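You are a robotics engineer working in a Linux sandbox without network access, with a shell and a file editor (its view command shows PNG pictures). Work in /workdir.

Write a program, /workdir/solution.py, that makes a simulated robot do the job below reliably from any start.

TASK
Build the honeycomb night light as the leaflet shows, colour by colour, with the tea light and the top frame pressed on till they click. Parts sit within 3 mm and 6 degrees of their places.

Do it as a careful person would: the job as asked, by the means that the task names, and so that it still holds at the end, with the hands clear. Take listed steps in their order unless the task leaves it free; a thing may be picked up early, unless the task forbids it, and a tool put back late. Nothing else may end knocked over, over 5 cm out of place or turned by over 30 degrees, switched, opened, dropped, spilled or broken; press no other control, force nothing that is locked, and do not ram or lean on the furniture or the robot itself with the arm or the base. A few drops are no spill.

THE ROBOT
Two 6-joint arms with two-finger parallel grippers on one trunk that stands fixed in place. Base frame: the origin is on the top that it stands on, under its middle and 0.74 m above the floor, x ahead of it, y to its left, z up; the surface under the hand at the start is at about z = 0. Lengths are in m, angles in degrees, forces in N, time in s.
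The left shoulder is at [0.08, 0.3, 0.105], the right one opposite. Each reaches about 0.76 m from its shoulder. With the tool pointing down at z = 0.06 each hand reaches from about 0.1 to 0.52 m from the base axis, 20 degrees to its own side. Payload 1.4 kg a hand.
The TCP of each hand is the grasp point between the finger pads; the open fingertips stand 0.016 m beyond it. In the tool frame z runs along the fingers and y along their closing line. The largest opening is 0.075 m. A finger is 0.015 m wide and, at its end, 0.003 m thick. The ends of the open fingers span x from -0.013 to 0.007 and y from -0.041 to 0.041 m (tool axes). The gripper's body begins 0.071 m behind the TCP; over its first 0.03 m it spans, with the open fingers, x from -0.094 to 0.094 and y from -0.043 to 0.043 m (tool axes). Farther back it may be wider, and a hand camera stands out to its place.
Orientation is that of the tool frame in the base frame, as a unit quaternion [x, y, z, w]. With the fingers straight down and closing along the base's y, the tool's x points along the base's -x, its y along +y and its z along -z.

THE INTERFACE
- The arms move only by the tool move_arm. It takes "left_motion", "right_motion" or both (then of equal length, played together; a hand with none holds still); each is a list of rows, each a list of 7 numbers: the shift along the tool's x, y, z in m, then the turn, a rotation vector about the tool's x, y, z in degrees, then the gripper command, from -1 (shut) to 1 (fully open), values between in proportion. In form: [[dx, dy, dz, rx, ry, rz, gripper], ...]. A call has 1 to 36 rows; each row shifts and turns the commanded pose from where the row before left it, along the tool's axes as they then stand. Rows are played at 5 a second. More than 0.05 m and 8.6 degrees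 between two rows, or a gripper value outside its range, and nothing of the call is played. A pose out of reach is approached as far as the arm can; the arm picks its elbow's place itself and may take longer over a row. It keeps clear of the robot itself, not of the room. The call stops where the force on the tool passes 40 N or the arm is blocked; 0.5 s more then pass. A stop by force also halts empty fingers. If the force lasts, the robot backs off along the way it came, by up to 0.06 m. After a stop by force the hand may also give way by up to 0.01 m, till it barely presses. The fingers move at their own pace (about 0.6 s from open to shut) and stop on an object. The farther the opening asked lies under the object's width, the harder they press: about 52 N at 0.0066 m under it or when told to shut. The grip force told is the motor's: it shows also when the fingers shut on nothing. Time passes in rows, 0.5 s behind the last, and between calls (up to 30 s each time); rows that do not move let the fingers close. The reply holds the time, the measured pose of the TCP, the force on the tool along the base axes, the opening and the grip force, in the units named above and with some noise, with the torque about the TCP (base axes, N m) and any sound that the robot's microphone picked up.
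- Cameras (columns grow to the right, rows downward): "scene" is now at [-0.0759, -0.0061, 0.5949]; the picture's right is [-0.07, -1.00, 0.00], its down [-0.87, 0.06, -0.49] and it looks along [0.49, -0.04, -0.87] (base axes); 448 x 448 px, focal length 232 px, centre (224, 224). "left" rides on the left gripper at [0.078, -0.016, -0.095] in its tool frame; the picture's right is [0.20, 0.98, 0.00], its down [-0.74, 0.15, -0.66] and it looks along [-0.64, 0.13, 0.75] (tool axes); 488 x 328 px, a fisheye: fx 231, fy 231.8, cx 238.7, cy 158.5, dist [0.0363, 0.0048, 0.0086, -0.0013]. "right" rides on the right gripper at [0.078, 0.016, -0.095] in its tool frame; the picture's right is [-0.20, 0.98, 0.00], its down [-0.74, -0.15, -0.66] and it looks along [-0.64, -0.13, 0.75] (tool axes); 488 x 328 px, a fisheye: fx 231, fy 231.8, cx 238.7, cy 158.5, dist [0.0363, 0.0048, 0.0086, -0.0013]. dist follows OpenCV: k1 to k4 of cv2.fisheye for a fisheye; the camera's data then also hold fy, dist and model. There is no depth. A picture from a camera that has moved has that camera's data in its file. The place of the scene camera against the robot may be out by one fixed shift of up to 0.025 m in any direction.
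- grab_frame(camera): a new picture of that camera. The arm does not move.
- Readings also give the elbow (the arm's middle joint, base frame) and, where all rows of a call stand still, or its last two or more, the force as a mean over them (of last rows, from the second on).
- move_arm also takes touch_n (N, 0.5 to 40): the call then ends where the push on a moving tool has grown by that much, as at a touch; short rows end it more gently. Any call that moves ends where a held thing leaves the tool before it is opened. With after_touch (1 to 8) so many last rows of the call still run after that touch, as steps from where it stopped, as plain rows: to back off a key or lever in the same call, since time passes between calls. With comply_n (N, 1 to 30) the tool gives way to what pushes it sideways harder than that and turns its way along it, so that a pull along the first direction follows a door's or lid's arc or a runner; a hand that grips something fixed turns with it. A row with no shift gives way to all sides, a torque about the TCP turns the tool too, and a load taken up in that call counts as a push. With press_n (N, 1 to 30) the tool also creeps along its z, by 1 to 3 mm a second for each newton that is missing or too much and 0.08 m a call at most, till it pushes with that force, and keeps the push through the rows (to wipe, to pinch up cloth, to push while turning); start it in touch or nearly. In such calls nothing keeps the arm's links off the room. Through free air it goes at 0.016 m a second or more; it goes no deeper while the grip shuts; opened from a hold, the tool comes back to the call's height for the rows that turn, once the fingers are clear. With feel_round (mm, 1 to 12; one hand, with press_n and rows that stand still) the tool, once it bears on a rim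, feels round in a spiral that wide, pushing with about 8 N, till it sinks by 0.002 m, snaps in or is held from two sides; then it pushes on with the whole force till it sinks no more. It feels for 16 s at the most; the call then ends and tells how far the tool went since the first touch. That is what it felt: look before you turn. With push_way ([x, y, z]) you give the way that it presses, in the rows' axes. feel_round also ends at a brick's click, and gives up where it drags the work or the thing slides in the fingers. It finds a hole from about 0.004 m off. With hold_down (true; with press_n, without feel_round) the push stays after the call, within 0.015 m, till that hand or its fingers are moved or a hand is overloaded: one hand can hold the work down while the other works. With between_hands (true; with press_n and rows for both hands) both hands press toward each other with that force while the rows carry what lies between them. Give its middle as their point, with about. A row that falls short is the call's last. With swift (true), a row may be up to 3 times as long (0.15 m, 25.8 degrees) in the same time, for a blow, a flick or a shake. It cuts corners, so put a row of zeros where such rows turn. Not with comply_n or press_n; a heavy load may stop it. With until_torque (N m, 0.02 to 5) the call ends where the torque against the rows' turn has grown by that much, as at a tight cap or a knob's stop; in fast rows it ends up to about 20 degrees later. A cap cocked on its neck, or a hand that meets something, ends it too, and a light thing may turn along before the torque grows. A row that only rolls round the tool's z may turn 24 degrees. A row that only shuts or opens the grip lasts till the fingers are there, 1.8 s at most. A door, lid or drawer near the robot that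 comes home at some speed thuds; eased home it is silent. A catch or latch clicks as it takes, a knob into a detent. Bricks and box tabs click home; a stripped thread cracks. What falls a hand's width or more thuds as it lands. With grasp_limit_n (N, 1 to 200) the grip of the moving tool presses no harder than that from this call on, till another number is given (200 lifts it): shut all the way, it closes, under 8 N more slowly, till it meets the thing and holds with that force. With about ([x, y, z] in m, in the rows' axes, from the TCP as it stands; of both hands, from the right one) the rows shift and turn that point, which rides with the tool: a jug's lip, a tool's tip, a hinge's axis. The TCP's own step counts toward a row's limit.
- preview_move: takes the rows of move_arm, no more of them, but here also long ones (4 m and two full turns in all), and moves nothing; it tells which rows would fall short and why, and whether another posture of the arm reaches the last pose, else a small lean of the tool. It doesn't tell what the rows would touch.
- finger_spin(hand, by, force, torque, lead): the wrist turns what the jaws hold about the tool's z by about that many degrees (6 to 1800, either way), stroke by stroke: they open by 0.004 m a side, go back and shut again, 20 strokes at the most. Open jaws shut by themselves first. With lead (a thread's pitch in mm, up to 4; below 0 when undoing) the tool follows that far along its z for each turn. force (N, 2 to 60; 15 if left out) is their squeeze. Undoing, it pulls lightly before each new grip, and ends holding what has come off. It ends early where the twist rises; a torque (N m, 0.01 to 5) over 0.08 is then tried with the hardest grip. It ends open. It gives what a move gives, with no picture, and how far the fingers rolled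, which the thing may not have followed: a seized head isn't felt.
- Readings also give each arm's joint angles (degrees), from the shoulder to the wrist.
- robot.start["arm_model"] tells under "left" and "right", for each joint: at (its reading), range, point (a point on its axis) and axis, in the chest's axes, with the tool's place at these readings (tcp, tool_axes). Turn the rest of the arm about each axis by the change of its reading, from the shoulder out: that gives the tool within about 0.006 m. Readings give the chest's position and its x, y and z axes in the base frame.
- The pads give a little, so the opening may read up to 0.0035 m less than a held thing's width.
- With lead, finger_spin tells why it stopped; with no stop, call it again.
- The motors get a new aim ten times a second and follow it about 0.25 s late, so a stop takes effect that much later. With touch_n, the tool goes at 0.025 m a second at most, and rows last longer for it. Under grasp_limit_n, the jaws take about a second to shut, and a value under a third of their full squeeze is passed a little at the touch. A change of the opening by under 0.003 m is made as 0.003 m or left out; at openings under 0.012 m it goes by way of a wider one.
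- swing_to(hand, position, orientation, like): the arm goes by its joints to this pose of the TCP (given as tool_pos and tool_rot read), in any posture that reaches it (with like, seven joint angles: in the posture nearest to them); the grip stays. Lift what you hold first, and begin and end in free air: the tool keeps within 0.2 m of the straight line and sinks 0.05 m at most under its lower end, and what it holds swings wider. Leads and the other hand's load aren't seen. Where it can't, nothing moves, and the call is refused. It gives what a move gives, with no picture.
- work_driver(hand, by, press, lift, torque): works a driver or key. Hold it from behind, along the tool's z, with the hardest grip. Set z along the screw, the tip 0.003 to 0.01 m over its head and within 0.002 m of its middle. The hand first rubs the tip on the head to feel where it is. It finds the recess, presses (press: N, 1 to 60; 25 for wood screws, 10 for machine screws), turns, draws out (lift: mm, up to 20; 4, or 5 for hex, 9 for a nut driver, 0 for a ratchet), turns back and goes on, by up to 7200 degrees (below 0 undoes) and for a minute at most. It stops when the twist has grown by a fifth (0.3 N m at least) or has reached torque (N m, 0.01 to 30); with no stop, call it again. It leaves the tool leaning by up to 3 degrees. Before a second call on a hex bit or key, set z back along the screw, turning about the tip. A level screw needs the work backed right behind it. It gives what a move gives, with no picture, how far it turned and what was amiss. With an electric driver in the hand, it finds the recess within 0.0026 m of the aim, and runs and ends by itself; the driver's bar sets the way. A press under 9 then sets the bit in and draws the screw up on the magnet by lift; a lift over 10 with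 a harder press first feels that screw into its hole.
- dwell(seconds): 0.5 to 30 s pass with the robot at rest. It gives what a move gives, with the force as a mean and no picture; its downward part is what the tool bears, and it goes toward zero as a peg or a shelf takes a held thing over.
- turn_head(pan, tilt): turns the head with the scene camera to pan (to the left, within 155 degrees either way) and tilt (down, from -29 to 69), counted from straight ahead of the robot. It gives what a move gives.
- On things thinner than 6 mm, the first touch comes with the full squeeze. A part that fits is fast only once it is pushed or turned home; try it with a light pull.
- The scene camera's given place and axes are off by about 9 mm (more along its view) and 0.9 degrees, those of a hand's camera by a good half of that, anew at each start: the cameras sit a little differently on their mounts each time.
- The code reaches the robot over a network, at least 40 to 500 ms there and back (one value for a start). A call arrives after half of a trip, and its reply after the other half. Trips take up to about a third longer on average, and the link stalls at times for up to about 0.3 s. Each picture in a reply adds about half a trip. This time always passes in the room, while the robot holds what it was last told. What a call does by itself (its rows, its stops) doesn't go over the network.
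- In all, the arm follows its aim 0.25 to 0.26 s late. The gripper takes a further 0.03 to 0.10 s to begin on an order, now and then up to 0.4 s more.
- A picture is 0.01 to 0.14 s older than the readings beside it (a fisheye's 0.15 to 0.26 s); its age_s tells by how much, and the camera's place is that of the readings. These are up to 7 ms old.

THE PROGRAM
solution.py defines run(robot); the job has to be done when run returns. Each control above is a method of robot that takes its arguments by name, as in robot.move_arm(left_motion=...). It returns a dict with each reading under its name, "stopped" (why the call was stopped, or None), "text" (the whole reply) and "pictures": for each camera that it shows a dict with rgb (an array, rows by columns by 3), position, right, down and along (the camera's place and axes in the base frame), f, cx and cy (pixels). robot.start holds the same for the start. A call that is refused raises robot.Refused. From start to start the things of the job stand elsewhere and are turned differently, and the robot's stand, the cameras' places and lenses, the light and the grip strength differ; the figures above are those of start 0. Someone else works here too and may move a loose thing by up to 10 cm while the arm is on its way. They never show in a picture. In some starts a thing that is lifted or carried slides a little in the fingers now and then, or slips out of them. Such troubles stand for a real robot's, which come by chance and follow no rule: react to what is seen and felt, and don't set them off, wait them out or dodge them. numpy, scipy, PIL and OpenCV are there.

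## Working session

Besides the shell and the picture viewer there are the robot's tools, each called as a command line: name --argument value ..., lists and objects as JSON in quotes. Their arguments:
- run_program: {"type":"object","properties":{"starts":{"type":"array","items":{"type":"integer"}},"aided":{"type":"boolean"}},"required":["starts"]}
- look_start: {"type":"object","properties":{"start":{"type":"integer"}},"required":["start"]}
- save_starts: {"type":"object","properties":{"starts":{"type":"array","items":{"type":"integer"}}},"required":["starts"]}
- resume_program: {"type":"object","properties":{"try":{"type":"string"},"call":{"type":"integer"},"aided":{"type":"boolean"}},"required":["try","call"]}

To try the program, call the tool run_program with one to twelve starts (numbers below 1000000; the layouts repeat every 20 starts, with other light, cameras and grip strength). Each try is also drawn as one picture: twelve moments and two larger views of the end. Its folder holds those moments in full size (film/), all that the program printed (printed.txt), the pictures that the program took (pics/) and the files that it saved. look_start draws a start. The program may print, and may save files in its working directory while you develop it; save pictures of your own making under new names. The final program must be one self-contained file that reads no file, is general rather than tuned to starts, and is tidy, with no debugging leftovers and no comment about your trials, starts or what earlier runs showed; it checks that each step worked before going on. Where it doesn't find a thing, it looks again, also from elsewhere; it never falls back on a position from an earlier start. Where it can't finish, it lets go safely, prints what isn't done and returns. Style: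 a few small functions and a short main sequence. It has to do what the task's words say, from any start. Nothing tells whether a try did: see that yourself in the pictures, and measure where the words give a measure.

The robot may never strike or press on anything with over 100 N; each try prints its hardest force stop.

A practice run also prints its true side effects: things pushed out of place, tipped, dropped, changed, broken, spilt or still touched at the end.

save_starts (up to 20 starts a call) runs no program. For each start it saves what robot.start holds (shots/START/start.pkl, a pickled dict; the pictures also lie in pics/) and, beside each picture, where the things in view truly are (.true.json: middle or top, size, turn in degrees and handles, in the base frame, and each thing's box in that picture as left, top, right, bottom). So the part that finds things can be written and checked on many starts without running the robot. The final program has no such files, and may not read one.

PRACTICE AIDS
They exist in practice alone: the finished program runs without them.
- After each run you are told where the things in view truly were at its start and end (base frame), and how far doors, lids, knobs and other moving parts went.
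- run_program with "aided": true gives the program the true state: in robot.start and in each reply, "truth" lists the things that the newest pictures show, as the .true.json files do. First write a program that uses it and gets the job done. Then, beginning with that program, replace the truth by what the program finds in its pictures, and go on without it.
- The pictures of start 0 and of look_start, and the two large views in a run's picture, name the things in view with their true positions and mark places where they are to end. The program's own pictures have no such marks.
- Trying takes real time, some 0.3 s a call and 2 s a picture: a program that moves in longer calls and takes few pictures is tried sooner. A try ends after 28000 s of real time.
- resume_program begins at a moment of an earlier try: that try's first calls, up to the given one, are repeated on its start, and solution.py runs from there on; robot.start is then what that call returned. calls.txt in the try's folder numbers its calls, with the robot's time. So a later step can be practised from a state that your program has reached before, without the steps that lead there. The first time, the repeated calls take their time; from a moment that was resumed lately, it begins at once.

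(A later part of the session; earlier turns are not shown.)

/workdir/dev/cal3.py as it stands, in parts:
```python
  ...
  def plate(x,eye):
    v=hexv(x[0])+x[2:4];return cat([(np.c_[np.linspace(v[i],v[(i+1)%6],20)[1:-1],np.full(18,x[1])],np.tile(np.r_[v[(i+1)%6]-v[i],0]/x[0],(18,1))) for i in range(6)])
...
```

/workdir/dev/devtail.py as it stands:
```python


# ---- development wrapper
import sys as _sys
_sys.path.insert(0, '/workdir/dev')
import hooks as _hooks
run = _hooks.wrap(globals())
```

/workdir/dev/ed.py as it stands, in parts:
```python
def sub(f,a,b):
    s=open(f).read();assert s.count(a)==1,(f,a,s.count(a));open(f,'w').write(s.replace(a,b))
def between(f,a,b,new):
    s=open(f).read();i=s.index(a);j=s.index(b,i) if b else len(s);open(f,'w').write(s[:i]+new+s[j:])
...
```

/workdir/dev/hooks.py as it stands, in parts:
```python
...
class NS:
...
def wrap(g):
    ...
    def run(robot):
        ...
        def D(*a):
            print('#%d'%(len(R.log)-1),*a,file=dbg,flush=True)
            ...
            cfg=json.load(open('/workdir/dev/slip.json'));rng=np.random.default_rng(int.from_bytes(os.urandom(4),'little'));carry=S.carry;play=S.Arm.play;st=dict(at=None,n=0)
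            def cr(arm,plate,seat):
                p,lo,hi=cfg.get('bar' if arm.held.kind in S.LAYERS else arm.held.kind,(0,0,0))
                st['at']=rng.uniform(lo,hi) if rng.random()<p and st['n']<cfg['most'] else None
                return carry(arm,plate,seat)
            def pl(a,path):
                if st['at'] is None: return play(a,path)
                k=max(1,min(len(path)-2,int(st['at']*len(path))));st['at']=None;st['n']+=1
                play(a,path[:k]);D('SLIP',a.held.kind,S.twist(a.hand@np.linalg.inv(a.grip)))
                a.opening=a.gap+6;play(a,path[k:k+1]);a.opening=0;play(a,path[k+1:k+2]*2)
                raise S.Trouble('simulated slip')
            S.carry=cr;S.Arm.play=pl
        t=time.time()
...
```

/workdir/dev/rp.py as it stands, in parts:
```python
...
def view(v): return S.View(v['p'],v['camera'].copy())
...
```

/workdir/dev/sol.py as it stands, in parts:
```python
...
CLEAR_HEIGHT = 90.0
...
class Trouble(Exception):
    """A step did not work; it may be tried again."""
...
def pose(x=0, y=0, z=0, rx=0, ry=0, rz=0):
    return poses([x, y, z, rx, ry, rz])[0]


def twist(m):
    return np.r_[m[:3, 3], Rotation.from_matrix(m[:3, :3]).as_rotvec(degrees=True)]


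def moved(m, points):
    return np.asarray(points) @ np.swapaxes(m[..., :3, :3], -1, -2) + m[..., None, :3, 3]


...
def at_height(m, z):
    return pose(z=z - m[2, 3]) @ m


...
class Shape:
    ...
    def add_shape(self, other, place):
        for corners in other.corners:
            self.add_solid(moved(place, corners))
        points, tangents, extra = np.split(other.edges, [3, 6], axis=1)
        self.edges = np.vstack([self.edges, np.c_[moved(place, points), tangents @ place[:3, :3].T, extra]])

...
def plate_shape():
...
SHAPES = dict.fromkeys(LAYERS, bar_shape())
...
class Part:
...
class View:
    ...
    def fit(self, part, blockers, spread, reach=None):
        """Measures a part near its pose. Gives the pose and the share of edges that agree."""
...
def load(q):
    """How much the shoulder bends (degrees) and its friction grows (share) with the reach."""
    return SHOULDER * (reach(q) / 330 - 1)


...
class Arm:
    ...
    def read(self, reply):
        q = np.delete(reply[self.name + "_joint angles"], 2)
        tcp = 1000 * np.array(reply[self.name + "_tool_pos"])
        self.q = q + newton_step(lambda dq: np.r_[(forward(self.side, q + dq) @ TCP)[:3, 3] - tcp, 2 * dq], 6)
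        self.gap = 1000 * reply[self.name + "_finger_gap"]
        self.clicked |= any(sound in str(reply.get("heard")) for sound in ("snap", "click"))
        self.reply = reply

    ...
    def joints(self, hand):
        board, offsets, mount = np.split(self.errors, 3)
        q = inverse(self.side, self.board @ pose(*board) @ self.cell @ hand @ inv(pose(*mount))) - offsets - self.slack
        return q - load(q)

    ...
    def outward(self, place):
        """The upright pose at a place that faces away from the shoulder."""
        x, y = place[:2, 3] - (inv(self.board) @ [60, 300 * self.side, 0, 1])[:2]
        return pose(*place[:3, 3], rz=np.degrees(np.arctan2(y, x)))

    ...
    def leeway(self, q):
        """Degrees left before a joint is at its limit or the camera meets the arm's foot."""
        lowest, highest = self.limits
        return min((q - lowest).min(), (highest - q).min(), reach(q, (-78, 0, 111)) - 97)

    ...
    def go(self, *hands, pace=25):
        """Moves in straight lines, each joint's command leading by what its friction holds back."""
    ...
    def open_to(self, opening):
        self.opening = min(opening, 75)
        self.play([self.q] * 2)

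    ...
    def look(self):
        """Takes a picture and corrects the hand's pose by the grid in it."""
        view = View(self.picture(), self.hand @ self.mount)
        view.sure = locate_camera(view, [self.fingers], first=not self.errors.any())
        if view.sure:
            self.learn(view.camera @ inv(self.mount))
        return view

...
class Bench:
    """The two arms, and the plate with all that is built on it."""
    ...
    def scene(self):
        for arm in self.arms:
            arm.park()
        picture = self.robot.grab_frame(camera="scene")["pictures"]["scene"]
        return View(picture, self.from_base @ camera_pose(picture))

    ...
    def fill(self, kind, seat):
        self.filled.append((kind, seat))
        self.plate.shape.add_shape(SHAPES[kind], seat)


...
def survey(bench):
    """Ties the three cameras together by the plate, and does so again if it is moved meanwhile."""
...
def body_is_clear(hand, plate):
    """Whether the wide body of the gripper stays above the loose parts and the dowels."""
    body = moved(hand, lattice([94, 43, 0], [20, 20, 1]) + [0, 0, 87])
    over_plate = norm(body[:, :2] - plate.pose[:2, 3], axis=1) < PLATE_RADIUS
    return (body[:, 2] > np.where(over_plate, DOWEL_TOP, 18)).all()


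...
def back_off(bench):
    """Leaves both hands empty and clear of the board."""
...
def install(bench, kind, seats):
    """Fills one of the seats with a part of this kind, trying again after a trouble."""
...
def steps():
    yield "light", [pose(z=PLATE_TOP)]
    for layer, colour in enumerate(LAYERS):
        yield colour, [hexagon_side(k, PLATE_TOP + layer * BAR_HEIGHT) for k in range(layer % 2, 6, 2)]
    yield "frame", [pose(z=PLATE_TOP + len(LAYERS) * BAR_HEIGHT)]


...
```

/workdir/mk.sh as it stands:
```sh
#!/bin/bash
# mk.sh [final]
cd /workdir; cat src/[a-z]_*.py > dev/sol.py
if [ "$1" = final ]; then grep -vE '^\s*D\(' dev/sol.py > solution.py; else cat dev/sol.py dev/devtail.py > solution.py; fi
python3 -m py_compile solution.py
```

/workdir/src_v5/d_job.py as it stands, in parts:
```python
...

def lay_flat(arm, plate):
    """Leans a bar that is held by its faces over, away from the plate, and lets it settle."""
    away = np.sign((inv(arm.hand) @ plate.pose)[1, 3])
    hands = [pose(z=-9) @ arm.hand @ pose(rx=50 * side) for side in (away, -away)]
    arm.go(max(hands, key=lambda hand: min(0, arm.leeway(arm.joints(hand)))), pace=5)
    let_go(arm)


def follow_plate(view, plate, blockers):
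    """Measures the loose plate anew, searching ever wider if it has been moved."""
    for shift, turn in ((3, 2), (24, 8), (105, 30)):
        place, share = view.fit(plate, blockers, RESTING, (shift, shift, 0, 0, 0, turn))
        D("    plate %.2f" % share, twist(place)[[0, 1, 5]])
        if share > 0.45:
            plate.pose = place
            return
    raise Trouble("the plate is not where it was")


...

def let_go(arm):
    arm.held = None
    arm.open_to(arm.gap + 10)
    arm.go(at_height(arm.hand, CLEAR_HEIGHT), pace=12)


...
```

```bash
cd /workdir; grep -l "stood on its edge" runs/*/dbg.txt | while read f; do echo $f $(grep -c "stood on its edge" $f); done; grep -h TROUBLE runs/02*/dbg.txt | sed 's/^[^T]*//' | sort | uniq -c | sort -rn
```

```text
runs/020_start41/dbg.txt 2
runs/020_start50/dbg.txt 1
     20 TROUBLE simulated slip
     16 TROUBLE the light part is not where it was seen
     10 TROUBLE the plate is not where it was
     10 TROUBLE the left arm cannot take the red part to its place
      7 TROUBLE the grip missed the green part
      6 TROUBLE the yellow part is not where it was seen
      6 TROUBLE the green part is not where it was seen
      6 TROUBLE the blue part is not where it was seen
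      5 TROUBLE the fingers do not line up with the yellow part
      5 TROUBLE no light part is to be seen
      4 TROUBLE the red part is not where it was seen
      4 TROUBLE the fingers do not line up with the green part
      2 TROUBLE the red bar stood on its edge
      1 TROUBLE the right arm stopped: stopped in row 5 (right hand): the held thing left the tool; the commanded pose is now the measured one
      1 TROUBLE the right arm cannot take the light part to its place
      1 TROUBLE the left arm stopped: stopped in row 1 (left hand): the arm was blocked (hand on something outside); the commanded pose is now the measured one
      1 TROUBLE the grip missed the red part
      1 TROUBLE the green part does not go home
      1 TROUBLE the fingers do not line up with the red part
      1 TROUBLE the fingers do not line up with the blue part
      1 TROUBLE the blue bar stood on its edge
```

```bash
cd /workdir; cat dev/exp_resume.py; cat dev/base.py; grep -n "SLIP\|TROUBLE" runs/020_start41/dbg.txt runs/020_start50/dbg.txt | cut -c1-170
```

```text
import glob,pickle,numpy as np,hooks
def run(S,R,D):
    for run in sorted(glob.glob('/workdir/runs/015_*')):
        L=pickle.load(open(run+'/log.pkl','rb'))
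        c=[i for i,(n,k,r) in enumerate(L) if abs(r.get('clock',-9)-R.start['clock'])<1 and n=='swing_to' and np.allclose(r['right_tool_pos']+r['left_tool_pos'],R.start['right_tool_pos']+R.start['left_tool_pos'],atol=6e-4)]
        if c: break
    D('resumed',run,c)
    arms,plate=hooks.restore(S,R,run.split('/')[-1],c[0])
    b=S.Bench.__new__(S.Bench);b.robot=R;b.arms=arms;b.plate=plate;b.home=plate.pose;b.filled=[]
    b.from_base=np.linalg.inv(arms[1].board@S.pose(*arms[1].errors[:6])@arms[1].cell)
    todo=list(S.steps())
    for kind,seats in todo[:-1]:
        for s in seats: b.fill(kind,s)
    view=b.scene();sp=S.spot(view,'frame',S.pose(),(200,480))[0][1]
    b.from_base=S.pose(*((plate.pose@S.pose(0,-288))-sp.pose)[:2,3])@b.from_base
    try: S.install(b,*todo[-1])
    except S.Trouble as t: print('Stopped',t)
    S.back_off(b)
import numpy as np, pickle, time
from scipy.spatial.transform import Rotation as Rot
def rz(a): return Rot.from_euler('z',a,degrees=True).as_matrix()
def ry(a): return Rot.from_euler('y',a,degrees=True).as_matrix()
def rx(a): return Rot.from_euler('x',a,degrees=True).as_matrix()
D0=np.diag([-1.,1,-1])
def down(yaw,pitch=0): return rz(yaw)@ry(-pitch)@D0
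def T(R=None,p=None):
    M=np.eye(4)
    if R is not None: M[:3,:3]=R
    if p is not None: M[:3,3]=p
    return M
def pose(r,h): return T(Rot.from_quat(r[h+'_tool_rot']).as_matrix(),r[h+'_tool_pos'])
def joints(r,h): return np.delete(np.array(r[h+'_joint angles']),2)
SG={'left':1,'right':-1}
def fk(h,q):
    s=SG[h]
    R=rz(-s*q[0]);p=np.array([0.06,0.3*s,0.105])+R@[0.02,0,0]
    R=R@ry(q[1]);p=p+R@[0,0,0.264]
    R=R@ry(q[2]-90);p=p+R@[0.245,0,0.06]
    R=R@ry(q[3]-90);p=p+R@[0,0,-0.074]
    R=R@rx(s*(q[4]-90))@rz(s*q[5]);p=p+R@[-0.044,0,-0.1663]
    return T(R@D0,p)
def ik(h,M):
    s=SG[h]
    R=M[:3,:3]@D0
    w=M[:3,3]-R@[-0.044,0,-0.1663]-[0.06,0.3*s,0.105]
    a1=np.degrees(np.arctan2(w[1],w[0]))
    sm,a5,a6=Rot.from_matrix(rz(-a1)@R).as_euler('YXZ',degrees=True)
    e=rz(-a1)@w+ry(sm)@[0,0,0.074]-[0.02,0,0]
    l1,l2=0.264,np.hypot(0.245,0.06);d=np.hypot(e[0],e[2])
    c=(d*d-l1*l1-l2*l2)/(2*l1*l2)
    if abs(c)>1: return np.full(6,np.nan)
    b=np.arccos(c)
    q2=np.degrees(np.arctan2(e[0],e[2])-np.arctan2(l2*np.sin(b),l1+l2*c))
    q3=np.degrees(b)+np.degrees(np.arctan2(0.06,0.245))
    return np.array([-s*a1,q2,q3,sm+180-q2-q3,90+s*a5,s*a6])
def row(A,B,g):
    D=np.linalg.inv(A)@B
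    return [float(v) for v in (*D[:3,3],*Rot.from_matrix(D[:3,:3]).as_rotvec(degrees=True),g)]
def line(A,B,step=0.03,ang=7):
    rv=Rot.from_matrix(A[:3,:3].T@B[:3,:3]).as_rotvec()
    n=int(max(1,np.ceil(np.linalg.norm(B[:3,3]-A[:3,3])/step),np.ceil(np.degrees(np.linalg.norm(rv))/ang)))
    return [T(A[:3,:3]@Rot.from_rotvec(rv*i/n).as_matrix(),A[:3,3]+(B[:3,3]-A[:3,3])*i/n) for i in range(n+1)]
def rows(A,B,g,**k):
    L=line(A,B,**k)
    return [row(a,b,g) for a,b in zip(L,L[1:])]
class Logged:
    def __init__(s,robot): s.robot=robot;s.log=[('start',{},robot.start)];s.start=robot.start;s.Refused=robot.Refused;s.tag='';s.after=lambda r:0
    def __getattr__(s,n):
        def f(**k):
            t=time.time();r=getattr(s.robot,n)(**k);s.log.append((n,dict(k,tag=s.tag,real=time.time()-t),dict(r,pictures={c:dict(p,rgb=None) for c,p in (r.get('pictures') or {}).items()})));s.after(r);return r
        return f
    def save(s): pickle.dump(s.log,open('log.pkl','wb'))
runs/020_start41/dbg.txt:17:#36 TROUBLE the light part is not where it was seen
runs/020_start41/dbg.txt:152:#196 SLIP green [ -34.25 -107.08   76.36    0.14    0.17    3.28]
runs/020_start41/dbg.txt:153:#198 TROUBLE simulated slip
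runs/020_start41/dbg.txt:167:#254 TROUBLE the green part does not go home
runs/020_start41/dbg.txt:206:#310 TROUBLE the fingers do not line up with the green part
runs/020_start41/dbg.txt:214:#330 TROUBLE the fingers do not line up with the green part
runs/020_start41/dbg.txt:223:#358 TROUBLE the grip missed the green part
runs/020_start41/dbg.txt:231:#382 TROUBLE the grip missed the green part
runs/020_start41/dbg.txt:239:#406 TROUBLE the grip missed the green part
runs/020_start41/dbg.txt:248:#434 TROUBLE the grip missed the green part
runs/020_start41/dbg.txt:256:#454 TROUBLE the fingers do not line up with the green part
runs/020_start41/dbg.txt:264:#474 TROUBLE the fingers do not line up with the green part
runs/020_start41/dbg.txt:367:#605 SLIP red [ 33.27 127.30  77.09  -0.08  -0.09  -4.97]
runs/020_start41/dbg.txt:368:#607 TROUBLE simulated slip
runs/020_start41/dbg.txt:381:#626 SLIP red [ 34.64 115.44  76.95   0.14  -0.91  -9.75]
runs/020_start41/dbg.txt:382:#628 TROUBLE simulated slip
runs/020_start41/dbg.txt:439:#715 TROUBLE the fingers do not line up with the red part
runs/020_start41/dbg.txt:451:#743 TROUBLE the red bar stood on its edge
runs/020_start41/dbg.txt:462:#763 TROUBLE the grip missed the red part
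runs/020_start41/dbg.txt:475:#779 TROUBLE the red bar stood on its edge
runs/020_start50/dbg.txt:16:#36 TROUBLE the light part is not where it was seen
runs/020_start50/dbg.txt:104:#144 SLIP blue [ -4.10 109.18  76.90   0.26   0.62   4.72]
runs/020_start50/dbg.txt:105:#146 TROUBLE simulated slip
runs/020_start50/dbg.txt:119:#172 TROUBLE the blue bar stood on its edge
runs/020_start50/dbg.txt:130:#198 TROUBLE the fingers do not line up with the blue part
runs/020_start50/dbg.txt:215:#299 SLIP green [-56.12 137.26  70.29   0.16  -0.30  -0.46]
runs/020_start50/dbg.txt:216:#301 TROUBLE simulated slip
runs/020_start50/dbg.txt:226:#328 TROUBLE the grip missed the green part
runs/020_start50/dbg.txt:237:#360 TROUBLE the grip missed the green part
runs/020_start50/dbg.txt:247:#387 TROUBLE the grip missed the green part
runs/020_start50/dbg.txt:421:#592 TROUBLE the right arm stopped: stopped in row 5 (right hand): the held thing left the tool; the commanded pose is now the measured one
```

```bash
cd /workdir; for s in 100 101 105 106 109 110 111 115 116; do echo -n "$s: "; ls runs/024_start$s/pics | grep png | sed 's/.png//' | awk -F_ '{ if ($2=="scene") {printf(" %d|%s",n,$1" "); n=0} else n++ } END {print n}'; done
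```

```text
100:  2|000  0|006  12|046  0|047  12|101  10|134  9|161  9|189  9|216  10|246  10|275  10|303  9|329  11|366  11|398  10|426  11|457 13
101:  2|000  0|006  12|046  0|047  12|101  10|131  10|161  10|192  10|221  9|248  12|286  10|322  10|351  10|383  11|421  10|449  10|480 13
105:  2|000  0|006  12|045  0|046  12|096  9|126  12|178  9|206  11|239  10|268  10|301  10|330  10|357  9|381  10|410  10|438  10|473 12
106:  2|000  0|006  12|045  0|046  13|105  10|142  10|171  9|198  10|229  10|258  11|290  11|322  9|347  11|384  10|414  10|442  9|467 13
109:  2|000  0|006  12|045  0|046  12|100  10|133  12|170  10|200  10|228  10|257  10|285  10|318  10|346  9|371  10|398  9|424  10|454 13
110:  2|000  0|006  12|045  0|046  12|098  10|130  9|157  10|187  10|215  10|248  10|279  9|306  11|340  10|370  9|395  10|426  10|457 12
111:  2|000  0|006  12|045  0|046  12|098  10|129  9|156  10|186  10|216  10|247  10|276  9|301  9|326  10|357  10|386  10|415  9|441 12
115:  2|000  0|006  12|045  0|046  12|096  10|130  11|163  10|197  10|226  10|256  10|289  10|318  10|350  10|379  10|407  10|437  11|474 13
116:  2|000  0|006  12|045  0|046  12|100  9|128  10|160  9|187  10|217  10|244  9|270  10|302  10|338  10|366  10|396  10|424  10|454 14
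```

```bash
cd /workdir; PYTHONPATH=dev:$PYTHONPATH python3 - <<'E'
from ed import *
between(J,'def lay_flat(arm, plate):','def follow_plate(','''def lay_flat(arm, plate):
    """Leans a bar that is held by its faces over, away from the plate, and draws the fingers out."""
    away = np.sign((inv(arm.hand) @ plate.pose)[1, 3])
    hands = [pose(z=-9) @ arm.hand @ pose(rx=50 * side) for side in (away, -away)]
    hand = max(hands, key=lambda hand: min(0, arm.leeway(arm.joints(hand))))
    arm.go(hand, pace=5)
    let_go(arm, at_height(hand @ pose(z=25), hand[2, 3] + 10))


''')
sub(J,'''def let_go(arm):
    arm.held = None
    arm.open_to(arm.gap + 10)
    arm.go(at_height(arm.hand, CLEAR_HEIGHT), pace=12)''','''def let_go(arm, *way_out):
    arm.held = None
    arm.open_to(arm.gap + 10)
    arm.go(*way_out, at_height([arm.hand, *way_out][-1], CLEAR_HEIGHT), pace=12)''')
sub('dev/hooks.py','''            def cr(arm,plate,seat):
''','''            def cr(arm,plate,seat):
                if arm.held.kind in S.LAYERS and rng.random()<cfg.get('edge',0) and (arm.held.kind,arm.name) not in st and st['n']<cfg['most']:
                    st[arm.held.kind,arm.name]=1;st['n']+=1
                    for _ in range(200):
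                        h=S.pose(rng.uniform(-85,-70),arm.side*rng.uniform(110,260),24,rz=rng.uniform(-60,60))@S.pose(rx=rng.choice([-74,74]))@S.pose(ry=-np.degrees(np.arcsin(arm.grip[2,0])))
                        if arm.leeway(arm.joints(h))>2 and S.moved(h,[[x,y,87] for x in (-94,94) for y in (-43,43)]+[[-90,y,120] for y in (-45,45)])[:,2].min()>3: break
                    h=S.pose(z=10)@h
                    arm.go(S.at_height(arm.hand,90),S.at_height(h,100),h,pace=20);arm.held=None;arm.open_to(40);D('SLIP edge',S.twist(arm.hand))
                    arm.go(arm.hand@S.pose(z=25),S.at_height(arm.hand@S.pose(z=25),110));arm.go(arm.outward(arm.hand))
                    raise S.Trouble('simulated slip')
''')
E
grep -n "def lay_flat" -A14 src/d_job.py; cat dev/slip_off.json; cat dev/ed.py; cat src/b_vision.py | sed -n '/^def spot/,$p'
```

```text
289:def lay_flat(arm, plate):
290-    """Leans a bar that is held by its faces over, away from the plate, and draws the fingers out."""
291-    away = np.sign((inv(arm.hand) @ plate.pose)[1, 3])
292-    hands = [pose(z=-9) @ arm.hand @ pose(rx=50 * side) for side in (away, -away)]
293-    hand = max(hands, key=lambda hand: min(0, arm.leeway(arm.joints(hand))))
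294-    arm.go(hand, pace=5)
295-    let_go(arm, at_height(hand @ pose(z=25), hand[2, 3] + 10))
296-
297-
298-def follow_plate(view, plate, blockers):
299-    """Measures the loose plate anew, searching ever wider if it has been moved."""
300-    for shift, turn in ((3, 2), (24, 8), (105, 30)):
301-        place, share = view.fit(plate, blockers, RESTING, (shift, shift, 0, 0, 0, turn))
302-        D("    plate %.2f" % share, twist(place)[[0, 1, 5]])
303-        if share > 0.45:
{"light":[0.4,0.2,0.9],"bar":[0.12,0.2,0.9],"frame":[0.6,0.25,0.9],"most":3}
def sub(f,a,b):
    s=open(f).read();assert s.count(a)==1,(f,a,s.count(a));open(f,'w').write(s.replace(a,b))
def between(f,a,b,new):
    s=open(f).read();i=s.index(a);j=s.index(b,i) if b else len(s);open(f,'w').write(s[:i]+new+s[j:])
A,B,C,J=['/workdir/src/'+n+'.py' for n in ('a_geometry','b_vision','c_arm','d_job')]
def spot(view, kind, around, reach, built=(), raised=0):
    """Scores and rough poses of things with this kind's colour and outline, the best first."""
    def above(z):
        return view.project(np.dstack([x, y, np.full_like(x, z)]))

    shape, cell = SHAPES[kind], 2.0
    x, y = np.mgrid[-reach[0]:reach[0]:cell, -reach[1]:reach[1]:cell] + around[:2, 3, None, None]
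    foot = FOOT[kind] + raised
    uv, turns = above(foot + 8), np.arange(-shape.period / 2, shape.period / 2, 6)
    free = sample(view.uncovered(built), uv)
    mask = sample(view.colour_mask(kind), uv) * free
    scores = np.array([cv2.filter2D(mask, -1, footprint(shape, turn, cell),
                                    borderType=cv2.BORDER_REPLICATE) for turn in turns])
    if kind == "light":
        scores = scores.clip(0) / 2 + flames(view, above) * free
    scores *= view.covers(uv)
    found = []
    while scores.max() > 0.25 and len(found) < 5:
        k, i, j = np.unravel_index(scores.argmax(), scores.shape)
        found.append((scores.max(), Part(kind, pose(x[i, j], y[i, j], foot, rz=turns[k]))))
        scores[:, np.hypot(x - x[i, j], y - y[i, j]) < 1.3 * shape.radius] = 0
    return found


def best_fit(view, kind, places, blockers, spread, reach=None):
    """Fits a part from each of these poses. Gives the fit that explains most of the picture."""
    results = []
    for place in places:
        trial = Part(kind, view.fit(Part(kind, place), blockers, spread, reach)[0])
        trial.pose, share = view.fit(trial, blockers, spread)
        pixels = view.project(moved(trial.pose, view.visible_edges(trial, blockers)[0]))
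        results.append((share ** 2 * len(np.unique(pixels // 3, axis=0)), trial.pose, share))
    D("measure", kind, twist(max(results, key=lambda r: r[0])[1]), sorted((int(r[0]), int(100 * r[2])) for r in results)[::-1][:8])
    return max(results, key=lambda result: result[0])[1:]


def toward_eye(view, places, rises):
    """The poses shifted along their lines of sight till they have risen that much."""
    sight = view.camera[:3, 3] - places[:, :3, 3]
    return poses(np.c_[sight * (rises / sight[:, 2])[:, None], 0 * sight]) @ places


def measure_level(view, part, blockers):
    """Measures a roughly known part that lies on its blocks or flat on the board."""
    turns = (0, 60) if part.kind == "frame" else [0]
    feet, turns = np.array(list(itertools.product({FOOT[part.kind], 0}, turns))).T
    places = toward_eye(view, part.pose @ [pose(rz=turn) for turn in turns], feet - part.pose[2, 3])
    return best_fit(view, part.kind, places, blockers, RESTING, (9, 9, 0, 0, 0, min(8, part.shape.period - 1)))


def swayed_poses(view, light):
    """Likely poses of a tea light whose flame stays where it was spotted."""
    changes, flame = lattice([2, 2, 9, 32, 32, 0], [2, 2, 3, 4, 4, 1]), pose(z=FLAME_MIDDLE)
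    places = light.pose @ flame @ poses(changes * [1, 1, 0, 1, 1, 0])
    places = toward_eye(view, places, changes[:, 2] + 7) @ inv(flame)
    return places[np.argsort(-view.contrast(places, *view.visible_edges(light, [])))[:20]]


def bred_poses(view, part, fingers, count=40, brood=50):
    """Likely poses of a bar or the frame: random ones, bred toward its colour and edges."""
    random, middle = np.random.default_rng(0), pose(z=BAR_HEIGHT / 2)
    rims = random.permutation(part.shape.edges[part.shape.edges[:, 6] != 0])[:80]
    points, tangents = rims[:, :3], rims[:, 3:6]
    inner = points + 1.5 * np.cross([0, 0, 1], tangents) + np.outer(rims[:, 6], [0, 0, 0.15])
    spread = np.r_[3, 3, 3, (20, 4, 4) if part.kind in LAYERS else (12, 12, 12)]
    mask = np.maximum(view.colour_mask(part.kind), 0.7 * (1 - view.uncovered([fingers])))

    def varied(places, scale):
        changes = poses(random.normal(size=(len(places), 6)) * spread * scale)
        return toward_eye(view, places @ middle @ changes @ inv(middle), 3 * changes[:, 2, 3])

    places = varied(np.tile(part.pose, (count, 1, 1)), 3)
    for scale in np.geomspace(0.8, 0.08, 30):
        trials = varied(np.repeat(places, brood, 0), scale)
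        trials[::brood] = places
        uv = view.project(moved(trials, inner))
        area = np.linalg.svd(uv - uv.mean(1, keepdims=True), compute_uv=False).prod(1)
        scores = sample(cv2.GaussianBlur(mask, (0, 0), 4 * scale), uv).mean(1) ** 3 * np.sqrt(area)
        scores *= 5 * scale + view.contrast(trials, points, tangents)
        scores *= (abs(trials[:, 2, 3] - 30) < 45) & ((trials[:, 2, 2] > 0.6) | (part.kind in LAYERS))
        places = trials[brood * np.arange(count) + scores.reshape(count, brood).argmax(1)]
    return places


def measure_fallen(view, part, fingers, plate):
    """Measures a roughly known part that may lie at any height and tilt."""
    places = swayed_poses(view, part) if part.kind == "light" else bred_poses(view, part, fingers)
    place, share = best_fit(view, part.kind, places, [fingers, plate], FREE)
    if part.kind in LAYERS:
        alike = place @ [pose(), pose(rz=180), pose(z=BAR_HEIGHT, rx=180), pose(z=BAR_HEIGHT, ry=180)]
        place = alike[(alike[:, 2, 1] + alike[:, 2, 2]).argmax()]
    return place, share


def fingertips(view, gap):
    """Pixels of the two dark fingertips before a light background; the view is in the hand's frame."""
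    zoom, found = 4, []
    for side in (1, -1):
        corner = view.project(np.array([0, side * gap / 2, 0])).astype(int) - 38
        window = view.rgb[corner[1]:corner[1] + 86, corner[0]:corner[0] + 76].mean(2)
        window = cv2.resize(cv2.GaussianBlur(window, (0, 0), 0.7), None, fx=zoom, fy=zoom)
        dark = (window < np.percentile(window, 2) + 40).astype(np.uint8)
        labels = cv2.connectedComponents(dark)[1]
        v, u = np.nonzero(labels == labels[-1, window[-1].argmin()])
        tip = v < v.min() + 4 * zoom
        if v.min() == 0 or np.ptp(u[tip]) > 14 * zoom:
            return None
        found.append(corner + (np.array([u[tip].mean(), v[tip].mean()]) + 0.5) / zoom - 0.5)
    return np.array(found)
```

```bash
cd /workdir; PYTHONPATH=dev:$PYTHONPATH python3 - <<'E'
from ed import *
sub(J,"key=lambda hand: min(0, arm.leeway(arm.joints(hand))))","key=lambda hand: (body_is_clear(hand, plate), min(0, arm.leeway(arm.joints(hand)))))")
E
echo '{"edge":0.6,"most":4}' > dev/slip.json; ./mk.sh
```

```text
(no output)
```

run_program --starts '[120,123,127,133,138]' --aided true

```text
start 120: the program ran to its end; ended at 247 s after 121 calls; force stops 0; side effects: hc blue1 is still touched; picture: runs/025_start120/film.png
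truly, at the start (base frame, m): dowelled hexagon plate middle [0.304, -0.029, 0.051], turned -87.0 degrees; blue drilled bar middle [0.238, 0.143, 0.031], turned 3.0 degrees; blue drilled bar middle [0.362, -0.152, 0.031], turned 3.0 degrees; blue drilled bar middle [0.343, 0.248, 0.031], turned 3.0 degrees; green drilled bar middle [0.35, 0.098, 0.031], turned 3.0 degrees; green drilled bar middle [0.236, 0.193, 0.031], turned 3.0 degrees; green drilled bar middle [0.254, -0.207, 0.031], turned 3.0 degrees; yellow drilled bar middle [0.234, 0.243, 0.031], turned 3.0 degrees; yellow drilled bar middle [0.364, -0.202, 0.031], turned 3.0 degrees; yellow drilled bar middle [0.348, 0.148, 0.031], turned 3.0 degrees; red drilled bar middle [0.252, -0.157, 0.031], turned 3.0 degrees; red drilled bar middle [0.346, 0.198, 0.031], turned 3.0 degrees; red drilled bar middle [0.24, 0.093, 0.031], turned 3.0 degrees; battery tea light middle [0.269, 0.304, 0.038], turned -87.0 degrees; hexagon top frame middle [0.317, -0.317, 0.032], turned -87.0 degrees; black craft board middle [0.304, -0.029, 0.014], turned -87.0 degrees
truly, at the end (base frame, m): dowelled hexagon plate middle [0.223, -0.012, 0.051], turned -89.0 degrees; blue drilled bar middle [0.238, 0.143, 0.031], turned 3.0 degrees; blue drilled bar middle [0.241, -0.174, 0.113], turned 4.0 degrees; blue drilled bar middle [0.343, 0.248, 0.031], turned 3.0 degrees; green drilled bar middle [0.35, 0.098, 0.031], turned 3.0 degrees; green drilled bar middle [0.236, 0.193, 0.031], turned 3.0 degrees; green drilled bar middle [0.254, -0.207, 0.031], turned 1.0 degrees; yellow drilled bar middle [0.234, 0.243, 0.031], turned 3.0 degrees; yellow drilled bar middle [0.364, -0.202, 0.031], turned 3.0 degrees; yellow drilled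 bar middle [0.348, 0.148, 0.031], turned 3.0 degrees; red drilled bar middle [0.252, -0.157, 0.031], turned 3.0 degrees; red drilled bar middle [0.346, 0.198, 0.031], turned 3.0 degrees; red drilled bar middle [0.24, 0.093, 0.031], turned 3.0 degrees; battery tea light middle [0.223, -0.012, 0.046], turned -141.0 degrees; hexagon top frame middle [0.317, -0.317, 0.032], turned -87.0 degrees; black craft board middle [0.304, -0.029, 0.014], turned -87.0 degrees
Stopped: the right arm cannot reach that far. Not done: 3 blue, 3 green, 3 yellow, 3 red, 1 frame

start 123: the program ran to its end; ended at 483 s after 271 calls; force stops 0; side effects: hc green1 is still touched; picture: runs/025_start123/film.png
truly, at the start (base frame, m): dowelled hexagon plate middle [0.368, -0.013, 0.051], turned -91.0 degrees; blue drilled bar middle [0.314, 0.164, 0.031], turned -1.0 degrees; blue drilled bar middle [0.417, -0.139, 0.031], turned -1.0 degrees; blue drilled bar middle [0.426, 0.261, 0.031], turned -1.0 degrees; green drilled bar middle [0.423, 0.111, 0.031], turned -1.0 degrees; green drilled bar middle [0.315, 0.214, 0.031], turned -1.0 degrees; green drilled bar middle [0.306, -0.186, 0.031], turned -1.0 degrees; yellow drilled bar middle [0.316, 0.264, 0.031], turned -1.0 degrees; yellow drilled bar middle [0.416, -0.189, 0.031], turned -1.0 degrees; yellow drilled bar middle [0.424, 0.161, 0.031], turned -1.0 degrees; red drilled bar middle [0.307, -0.136, 0.031], turned -1.0 degrees; red drilled bar middle [0.425, 0.211, 0.031], turned -1.0 degrees; red drilled bar middle [0.313, 0.114, 0.031], turned -1.0 degrees; battery tea light middle [0.355, 0.323, 0.038], turned -91.0 degrees; hexagon top frame middle [0.362, -0.301, 0.032], turned -91.0 degrees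; black craft board middle [0.368, -0.013, 0.014], turned -91.0 degrees
truly, at the end (base frame, m): dowelled hexagon plate middle [0.367, -0.013, 0.051], turned -91.0 degrees; blue drilled bar middle [0.344, 0.028, 0.032], turned 29.0 degrees; blue drilled bar middle [0.343, -0.054, 0.032], turned -31.0 degrees; blue drilled bar middle [0.415, -0.013, 0.032], turned 90.0 degrees; green drilled bar middle [0.423, 0.111, 0.031], turned -1.0 degrees; green drilled bar middle [0.311, 0.185, 0.089], turned -5.0 degrees; green drilled bar middle [0.39, -0.054, 0.042], turned 29.0 degrees; yellow drilled bar middle [0.316, 0.263, 0.031], turned -1.0 degrees; yellow drilled bar middle [0.416, -0.189, 0.031], turned -1.0 degrees; yellow drilled bar middle [0.424, 0.161, 0.031], turned -1.0 degrees; red drilled bar middle [0.307, -0.136, 0.031], turned -1.0 degrees; red drilled bar middle [0.425, 0.211, 0.031], turned -1.0 degrees; red drilled bar middle [0.313, 0.114, 0.031], turned -1.0 degrees; battery tea light middle [0.367, -0.013, 0.046], turned -153.0 degrees; hexagon top frame middle [0.365, -0.3, 0.032], turned -89.0 degrees; black craft board middle [0.368, -0.013, 0.014], turned -91.0 degrees
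Stopped: the left arm cannot reach that far. Not done: 2 green, 3 yellow, 3 red, 1 frame

start 127: the program ran to its end; ended at 1060 s after 579 calls; force stops 0; side effects: none; picture: runs/025_start127/film.png
truly, at the start (base frame, m): dowelled hexagon plate middle [0.348, -0.029, 0.051], turned -93.0 degrees; blue drilled bar middle [0.301, 0.15, 0.031], turned -3.0 degrees; blue drilled bar middle [0.393, -0.156, 0.031], turned -3.0 degrees; blue drilled bar middle [0.416, 0.243, 0.031], turned -3.0 degrees; green drilled bar middle [0.407, 0.093, 0.031], turned -3.0 degrees; green drilled bar middle [0.304, 0.199, 0.031], turned -3.0 degrees; green drilled bar middle [0.28, -0.2, 0.031], turned -3.0 degrees; yellow drilled bar middle [0.307, 0.249, 0.031], turned -3.0 degrees; yellow drilled bar middle [0.39, -0.206, 0.031], turned -3.0 degrees; yellow drilled bar middle [0.41, 0.143, 0.031], turned -3.0 degrees; red drilled bar middle [0.283, -0.15, 0.031], turned -3.0 degrees; red drilled bar middle [0.413, 0.193, 0.031], turned -3.0 degrees; red drilled bar middle [0.298, 0.1, 0.031], turned -3.0 degrees; battery tea light middle [0.348, 0.307, 0.038], turned -93.0 degrees; hexagon top frame middle [0.331, -0.316, 0.032], turned -93.0 degrees; black craft board middle [0.348, -0.029, 0.014], turned -93.0 degrees
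truly, at the end (base frame, m): dowelled hexagon plate middle [0.345, -0.029, 0.051], turned -94.0 degrees; blue drilled bar middle [0.325, 0.013, 0.032], turned 26.0 degrees; blue drilled bar middle [0.393, -0.032, 0.032], turned 86.0 degrees; blue drilled bar middle [0.319, -0.069, 0.032], turned -33.0 degrees; green drilled bar middle [0.298, -0.027, 0.042], turned -94.0 degrees; green drilled bar middle [0.372, 0.01, 0.042], turned -34.0 degrees; green drilled bar middle [0.366, -0.072, 0.042], turned 26.0 degrees; yellow drilled bar middle [0.325, 0.013, 0.052], turned 26.0 degrees; yellow drilled bar middle [0.393, -0.032, 0.052], turned 86.0 degrees; yellow drilled bar middle [0.319, -0.069, 0.052], turned -33.0 degrees; red drilled bar middle [0.367, -0.072, 0.062], turned 26.0 degrees; red drilled bar middle [0.372, 0.01, 0.062], turned -34.0 degrees; red drilled bar middle [0.298, -0.026, 0.062], turned -94.0 degrees; battery tea light middle [0.345, -0.029, 0.046], turned -156.0 degrees; hexagon top frame middle [0.345, -0.029, 0.073], turned -94.0 degrees

start 133: the program ran to its end; ended at 1075 s after 603 calls; force stops 0; side effects: none; picture: runs/025_start133/film.png
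truly, at the start (base frame, m): dowelled hexagon plate middle [0.356, -0.042, 0.051], turned -93.0 degrees; blue drilled bar middle [0.306, 0.136, 0.031], turned -3.0 degrees; blue drilled bar middle [0.402, -0.169, 0.031], turned -3.0 degrees; blue drilled bar middle [0.42, 0.231, 0.031], turned -3.0 degrees; green drilled bar middle [0.413, 0.081, 0.031], turned -3.0 degrees; green drilled bar middle [0.308, 0.186, 0.031], turned -3.0 degrees; green drilled bar middle [0.29, -0.214, 0.031], turned -3.0 degrees; yellow drilled bar middle [0.31, 0.236, 0.031], turned -3.0 degrees; yellow drilled bar middle [0.4, -0.219, 0.031], turned -3.0 degrees; yellow drilled bar middle [0.416, 0.131, 0.031], turned -3.0 degrees; red drilled bar middle [0.292, -0.164, 0.031], turned -3.0 degrees; red drilled bar middle [0.418, 0.181, 0.031], turned -3.0 degrees; red drilled bar middle [0.303, 0.086, 0.031], turned -3.0 degrees; battery tea light middle [0.351, 0.294, 0.038], turned -93.0 degrees; hexagon top frame middle [0.343, -0.329, 0.032], turned -93.0 degrees; black craft board middle [0.356, -0.042, 0.014], turned -93.0 degrees
truly, at the end (base frame, m): dowelled hexagon plate middle [0.354, -0.041, 0.051], turned -93.0 degrees; blue drilled bar middle [0.332, 0.001, 0.032], turned 27.0 degrees; blue drilled bar middle [0.402, -0.043, 0.032], turned 87.0 degrees; blue drilled bar middle [0.329, -0.082, 0.032], turned -32.0 degrees; green drilled bar middle [0.306, -0.04, 0.042], turned -92.0 degrees; green drilled bar middle [0.38, -0.002, 0.042], turned -33.0 degrees; green drilled bar middle [0.376, -0.083, 0.042], turned 28.0 degrees; yellow drilled bar middle [0.332, 0.001, 0.052], turned 27.0 degrees; yellow drilled bar middle [0.402, -0.043, 0.052], turned 87.0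 degrees; yellow drilled bar middle [0.328, -0.082, 0.052], turned -32.0 degrees; red drilled bar middle [0.376, -0.084, 0.062], turned 28.0 degrees; red drilled bar middle [0.38, -0.001, 0.062], turned -33.0 degrees; red drilled bar middle [0.307, -0.039, 0.062], turned -92.0 degrees; battery tea light middle [0.354, -0.041, 0.046], turned -157.0 degrees; hexagon top frame middle [0.354, -0.041, 0.073], turned -93.0 degrees

start 138: the program ran to its end; ended at 985 s after 596 calls; force stops 0; side effects: none; picture: runs/025_start138/film.png
truly, at the start (base frame, m): dowelled hexagon plate middle [0.339, -0.01, 0.051], turned -91.0 degrees; blue drilled bar middle [0.283, 0.165, 0.031], turned -1.0 degrees; blue drilled bar middle [0.39, -0.136, 0.031], turned -1.0 degrees; blue drilled bar middle [0.395, 0.264, 0.031], turned -1.0 degrees; green drilled bar middle [0.393, 0.114, 0.031], turned -1.0 degrees; green drilled bar middle [0.284, 0.215, 0.031], turned -1.0 degrees; green drilled bar middle [0.279, -0.185, 0.031], turned -1.0 degrees; yellow drilled bar middle [0.285, 0.265, 0.031], turned -1.0 degrees; yellow drilled bar middle [0.389, -0.186, 0.031], turned -1.0 degrees; yellow drilled bar middle [0.393, 0.164, 0.031], turned -1.0 degrees; red drilled bar middle [0.28, -0.135, 0.031], turned -1.0 degrees; red drilled bar middle [0.394, 0.214, 0.031], turned -1.0 degrees; red drilled bar middle [0.283, 0.115, 0.031], turned -1.0 degrees; battery tea light middle [0.323, 0.325, 0.038], turned -91.0 degrees; hexagon top frame middle [0.335, -0.298, 0.032], turned -91.0 degrees; black craft board middle [0.339, -0.01, 0.014], turned -91.0 degrees
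truly, at the end (base frame, m): dowelled hexagon plate middle [0.338, -0.01, 0.051], turned -91.0 degrees; blue drilled bar middle [0.315, 0.031, 0.032], turned 29.0 degrees; blue drilled bar middle [0.314, -0.051, 0.032], turned -31.0 degrees; blue drilled bar middle [0.385, -0.01, 0.032], turned -91.0 degrees; green drilled bar middle [0.29, -0.01, 0.042], turned -91.0 degrees; green drilled bar middle [0.362, 0.031, 0.042], turned -31.0 degrees; green drilled bar middle [0.361, -0.051, 0.042], turned 30.0 degrees; yellow drilled bar middle [0.386, -0.011, 0.052], turned -91.0 degrees; yellow drilled bar middle [0.314, -0.051, 0.052], turned -31.0 degrees; yellow drilled bar middle [0.315, 0.031, 0.052], turned 29.0 degrees; red drilled bar middle [0.361, -0.052, 0.062], turned 30.0 degrees; red drilled bar middle [0.362, 0.031, 0.062], turned -31.0 degrees; red drilled bar middle [0.29, -0.01, 0.062], turned -91.0 degrees; battery tea light middle [0.338, -0.01, 0.046], turned 167.0 degrees; hexagon top frame middle [0.338, -0.01, 0.073], turned -91.0 degrees
```

```bash
cd /workdir; grep "SLIP\|TROUBLE" runs/025_*/dbg.txt | sed 's/runs.025_start//;s/.dbg.txt//' | cut -c1-130 | uniq
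```

```text
120:#119 SLIP edge [ -69.84 -122.02   44.63   76.14   -4.21   -4.15]
120:#120 TROUBLE the right arm cannot reach that far
123:#114 SLIP edge [-77.46 119.39  38.85 -55.05 -24.54  41.50]
123:#116 TROUBLE simulated slip
123:#136 SLIP edge [ -74.89 -253.98   41.89   72.96  -24.99  -27.48]
123:#138 TROUBLE simulated slip
123:#215 SLIP edge [ -82.88 -213.48   40.36   72.77  -21.86  -23.54]
123:#217 TROUBLE simulated slip
123:#268 SLIP edge [-83.57 179.38  46.22 -75.88  -1.76   1.75]
123:#268 TROUBLE the left arm cannot reach that far
123:#270 TROUBLE the left arm cannot reach that far
127:#115 SLIP edge [-78.36 215.44  40.06  66.07 -43.31 -51.91]
127:#117 TROUBLE simulated slip
127:#246 TROUBLE the left arm cannot reach that far
127:#306 SLIP edge [ -77.55 -157.89   42.86   74.84  -16.12  -14.82]
127:#308 TROUBLE simulated slip
127:#367 TROUBLE the left arm cannot reach that far
133:#154 TROUBLE the right arm stopped: stopped in row 5 (right hand): the held thing left the tool; the commanded pose is now the
133:#171 TROUBLE the right arm cannot reach that far
133:#254 TROUBLE the left arm cannot reach that far
133:#339 TROUBLE the left arm cannot reach that far
133:#448 SLIP edge [-82.49 140.47  32.93 -73.38  -8.81   7.98]
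133:#450 TROUBLE simulated slip
138:#37 TROUBLE the light part is not where it was seen
138:#115 TROUBLE the right arm cannot reach that far
138:#193 TROUBLE the left arm cannot reach that far
138:#243 TROUBLE the right arm cannot reach that far
138:#343 SLIP edge [-73.60 162.64  32.55 -72.81  -7.49   6.12]
138:#345 TROUBLE simulated slip
138:#391 TROUBLE the fingers do not line up with the yellow part
138:#414 TROUBLE the grip missed the yellow part
```

```bash
cd /workdir; rm dev/slip.json; PYTHONPATH=dev:$PYTHONPATH python3 - <<'E'
from ed import *
between(J,'def lay_flat(arm, plate):','def follow_plate(','''def lay_flat(arm, plate):
    """Leans a bar that is held by its faces over, away from the plate, and draws the fingers out."""
    start = arm.hand
    away = np.sign((inv(start) @ plate.pose)[1, 3])
    hands = [pose(z=-9) @ start @ pose(rx=50 * side) for side in (away, -away)]
    ways = [(hand, at_height(hand @ pose(z=20), start[2, 3])) for hand in hands]
    leaning, out = max(ways, key=lambda way: (body_is_clear(way[0], plate), min(0, arm.leeway(arm.joints(way[1])))))
    arm.go(leaning, pace=5)
    arm.held = None
    arm.open_to(arm.gap + 10)
    arm.go(out, at_height(start, CLEAR_HEIGHT), pace=12)


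''')
sub(J,'''def let_go(arm, *way_out):
    arm.held = None
    arm.open_to(arm.gap + 10)
    arm.go(*way_out, at_height([arm.hand, *way_out][-1], CLEAR_HEIGHT), pace=12)''','''def let_go(arm):
    arm.held = None
    arm.open_to(arm.gap + 10)
    arm.go(at_height(arm.hand, CLEAR_HEIGHT), pace=12)''')
E
cat > dev/exp.py <<'E'
import os,json,numpy as np
from numpy.linalg import inv
def run(S,R,D):
    rng=np.random.default_rng(int.from_bytes(os.urandom(4),'little'))
    t=R.start.get('truth') or R.grab_frame(camera='scene')['truth']
    D(str(t)[:400])
    things=t if isinstance(t,list) else [x for v in t.values() for x in (v if isinstance(v,list) else v['things'])]
    p=[x for x in things if 'plate' in x['name']][0]
    P=S.pose(*1000*np.array(p['middle'][:2]),rz=p['turn']+90)
    b=S.Bench(R);todo=list(S.steps());shape=S.plate_shape()
    for kind,seats in todo[:4]:
        for s in seats: shape.add_shape(S.SHAPES[kind],s)
    find=S.find
    def rough(bench):
        part=S.Part('plate',P,shape);v=bench.scene()
        return v.fit(part,[],S.RESTING,(24,24,0,0,0,0))[0]
    def f(view,kind,near,blockers,built=()):
        if kind!='plate': return find(view,kind,near,blockers,built)
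        part=S.Part('plate',S.pose(),shape);part.pose,share=view.fit(part,blockers,S.RESTING,(45,45,0,0,0,4));D('plate',share,S.twist(part.pose))
        return part if share>0.5 else None
    S.rough_plate=rough;S.find=f
    S.survey(b)
    for kind,seats in todo[:4]:
        for s in seats: b.fill(kind,s)
    lay=S.lay_flat;st=[json.load(open('/workdir/dev/exp.json'))['move']]
    def l(arm,plate):
        if st[0]:
            st[0]=0
            goal=S.pose(rng.uniform(-70,60),-rng.uniform(100,190),rz=rng.uniform(-60,60))@S.pose(*-arm.source[:2,3])@arm.source@arm.grip
            D('SLIP moved',S.twist(goal))
            arm.go(S.at_height(arm.hand,60),S.at_height(goal,60),S.pose(z=20)@goal);arm.look();arm.go(S.pose(z=1)@goal,pace=5);S.let_go(arm);return
        lay(arm,plate);arm.look()
    S.lay_flat=l
    search=S.search
    S.search=lambda bench,kind,n,c:[min(search(bench,kind,3,c),key=lambda p:p.pose[1,3])]
    try: S.install(b,'red',todo[4][1][2:])
    except S.Trouble as t: print('Stopped',t)
    S.back_off(b)
E
echo '{"move":0}' > dev/exp.json; ./mk.sh; python3 -c "
import pickle
L=pickle.load(open('runs/025_start120/log.pkl','rb'));print(str(L[0][2]['truth'])[:500])"
```

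```text
[{'name': 'dowelled hexagon plate', 'centre': [0.304, -0.029, 0.051], 'size': [0.144, 0.125, 0.063], 'yaw': -87.0, 'tilt': 0, 'foot_top_z': [0.019, 0.082]}, {'name': 'blue drilled bar', 'centre': [0.238, 0.143, 0.031], 'size': [0.075, 0.016, 0.01], 'yaw': 3.0, 'tilt': 0, 'foot_top_z': [0.026, 0.036]}, {'name': 'blue drilled bar', 'centre': [0.362, -0.152, 0.031], 'size': [0.075, 0.016, 0.01], 'yaw': 3.0, 'tilt': 0, 'foot_top_z': [0.026, 0.036]}, {'name': 'blue drilled bar', 'centre': [0.343, 0.2
```

```bash
cd /workdir; sed -i "s/p\['middle'\]/p['centre']/; s/p\['turn'\]/p['yaw']/" dev/exp.py; sed -i "/D(str(t)/d" dev/exp.py
```

```text
(no output)
```

resume_program --try "024_start113" --call 390 --aided true

```text
start 113: the program ran to its end; ended at 624 s after 1 calls; force stops 0; side effects: none; picture: runs/026_start113/film.png
truly, at the start (base frame, m): dowelled hexagon plate middle [0.356, -0.042, 0.051], turned -93.0 degrees; blue drilled bar middle [0.306, 0.136, 0.031], turned -3.0 degrees; blue drilled bar middle [0.402, -0.169, 0.031], turned -3.0 degrees; blue drilled bar middle [0.42, 0.231, 0.031], turned -3.0 degrees; green drilled bar middle [0.413, 0.081, 0.031], turned -3.0 degrees; green drilled bar middle [0.308, 0.186, 0.031], turned -3.0 degrees; green drilled bar middle [0.29, -0.214, 0.031], turned -3.0 degrees; yellow drilled bar middle [0.31, 0.236, 0.031], turned -3.0 degrees; yellow drilled bar middle [0.4, -0.219, 0.031], turned -3.0 degrees; yellow drilled bar middle [0.416, 0.131, 0.031], turned -3.0 degrees; red drilled bar middle [0.292, -0.164, 0.031], turned -3.0 degrees; red drilled bar middle [0.418, 0.181, 0.031], turned -3.0 degrees; red drilled bar middle [0.303, 0.086, 0.031], turned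 -3.0 degrees; battery tea light middle [0.351, 0.294, 0.038], turned -93.0 degrees; hexagon top frame middle [0.343, -0.329, 0.032], turned -93.0 degrees; black craft board middle [0.356, -0.042, 0.014], turned -93.0 degrees
truly, at the end (base frame, m): dowelled hexagon plate middle [0.354, -0.041, 0.051], turned -93.0 degrees; blue drilled bar middle [0.332, 0.001, 0.032], turned 27.0 degrees; blue drilled bar middle [0.401, -0.044, 0.032], turned 87.0 degrees; blue drilled bar middle [0.329, -0.081, 0.032], turned -32.0 degrees; green drilled bar middle [0.307, -0.039, 0.042], turned -93.0 degrees; green drilled bar middle [0.38, -0.002, 0.042], turned -33.0 degrees; green drilled bar middle [0.376, -0.083, 0.042], turned 27.0 degrees; yellow drilled bar middle [0.329, -0.081, 0.052], turned -32.0 degrees; yellow drilled bar middle [0.402, -0.044, 0.052], turned 87.0 degrees; yellow drilled bar middle [0.333, 0.001, 0.052], turned 27.0 degrees; red drilled bar middle [0.298, -0.142, 0.027], turned -22.0 degrees; red drilled bar middle [0.418, 0.181, 0.031], turned -3.0 degrees; red drilled bar middle [0.307, -0.039, 0.062], turned -93.0 degrees; battery tea light middle [0.354, -0.041, 0.046], turned -159.0 degrees; hexagon top frame middle [0.343, -0.329, 0.032], turned -93.0 degrees
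CRASH
```

```bash
cd /workdir; tail -8 runs/026_start113/dbg.txt; python3 -c "
import pickle
L=pickle.load(open('runs/026_start113/log.pkl','rb'));print(L[0][2].keys(), list(L[0][2]['pictures']))"; grep -n "def hexagon_side" -A4 src/a_geometry.py
```

```text
  File "solution.py", line 826, in __init__
    self.arms = [Arm(robot, "left"), Arm(robot, "right")]
                 ~~~^^^^^^^^^^^^^^^
  File "solution.py", line 626, in __init__
    self.mount = inv(self.command) @ camera_pose(robot.start["pictures"][name])
                                                 ~~~~~~~~~~~~~~~~~~~~~~~^^^^^^
KeyError: 'left'
#1 end real 1s cpu 1s
dict_keys(['stopped', 'text', 'clock', 'left_tool_pos', 'left_tool_rot', 'left_force', 'left_wrist_torque', 'left_finger_gap', 'left_finger_force', 'left_joint angles', 'left_elbow', 'right_tool_pos', 'right_tool_rot', 'right_force', 'right_wrist_torque', 'right_finger_gap', 'right_finger_force', 'right_joint angles', 'right_elbow', 'chest position', 'chest axes', 'head pan, tilt', 'taken', 'truth', 'pictures', 'arm_model']) ['scene']
90:def hexagon_side(k, z=0):
91-    return pose(rz=60 * k) @ pose(DOWEL_CIRCLE * np.sqrt(0.75), 0, z, rz=90)
92-
93-
94-# ---------------------------------------------------------------- shapes of the parts
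```

```bash
cd /workdir; PYTHONPATH=dev:$PYTHONPATH python3 - <<'E'
from ed import *
X='dev/exp.py'
sub(X,"    b=S.Bench(R);","    R.start=dict(R.start,pictures={c:R.grab_frame(camera=c)['pictures'][c] for c in ('left','right')})\n    b=S.Bench(R);")
sub(X,"todo=list(S.steps());","todo=list(S.steps());done=todo[:4]+[('red',todo[4][1][1:2])];")
s=open(X).read().replace("in todo[:4]:","in done:");open(X,'w').write(s)
E
```

```text
(no output)
```

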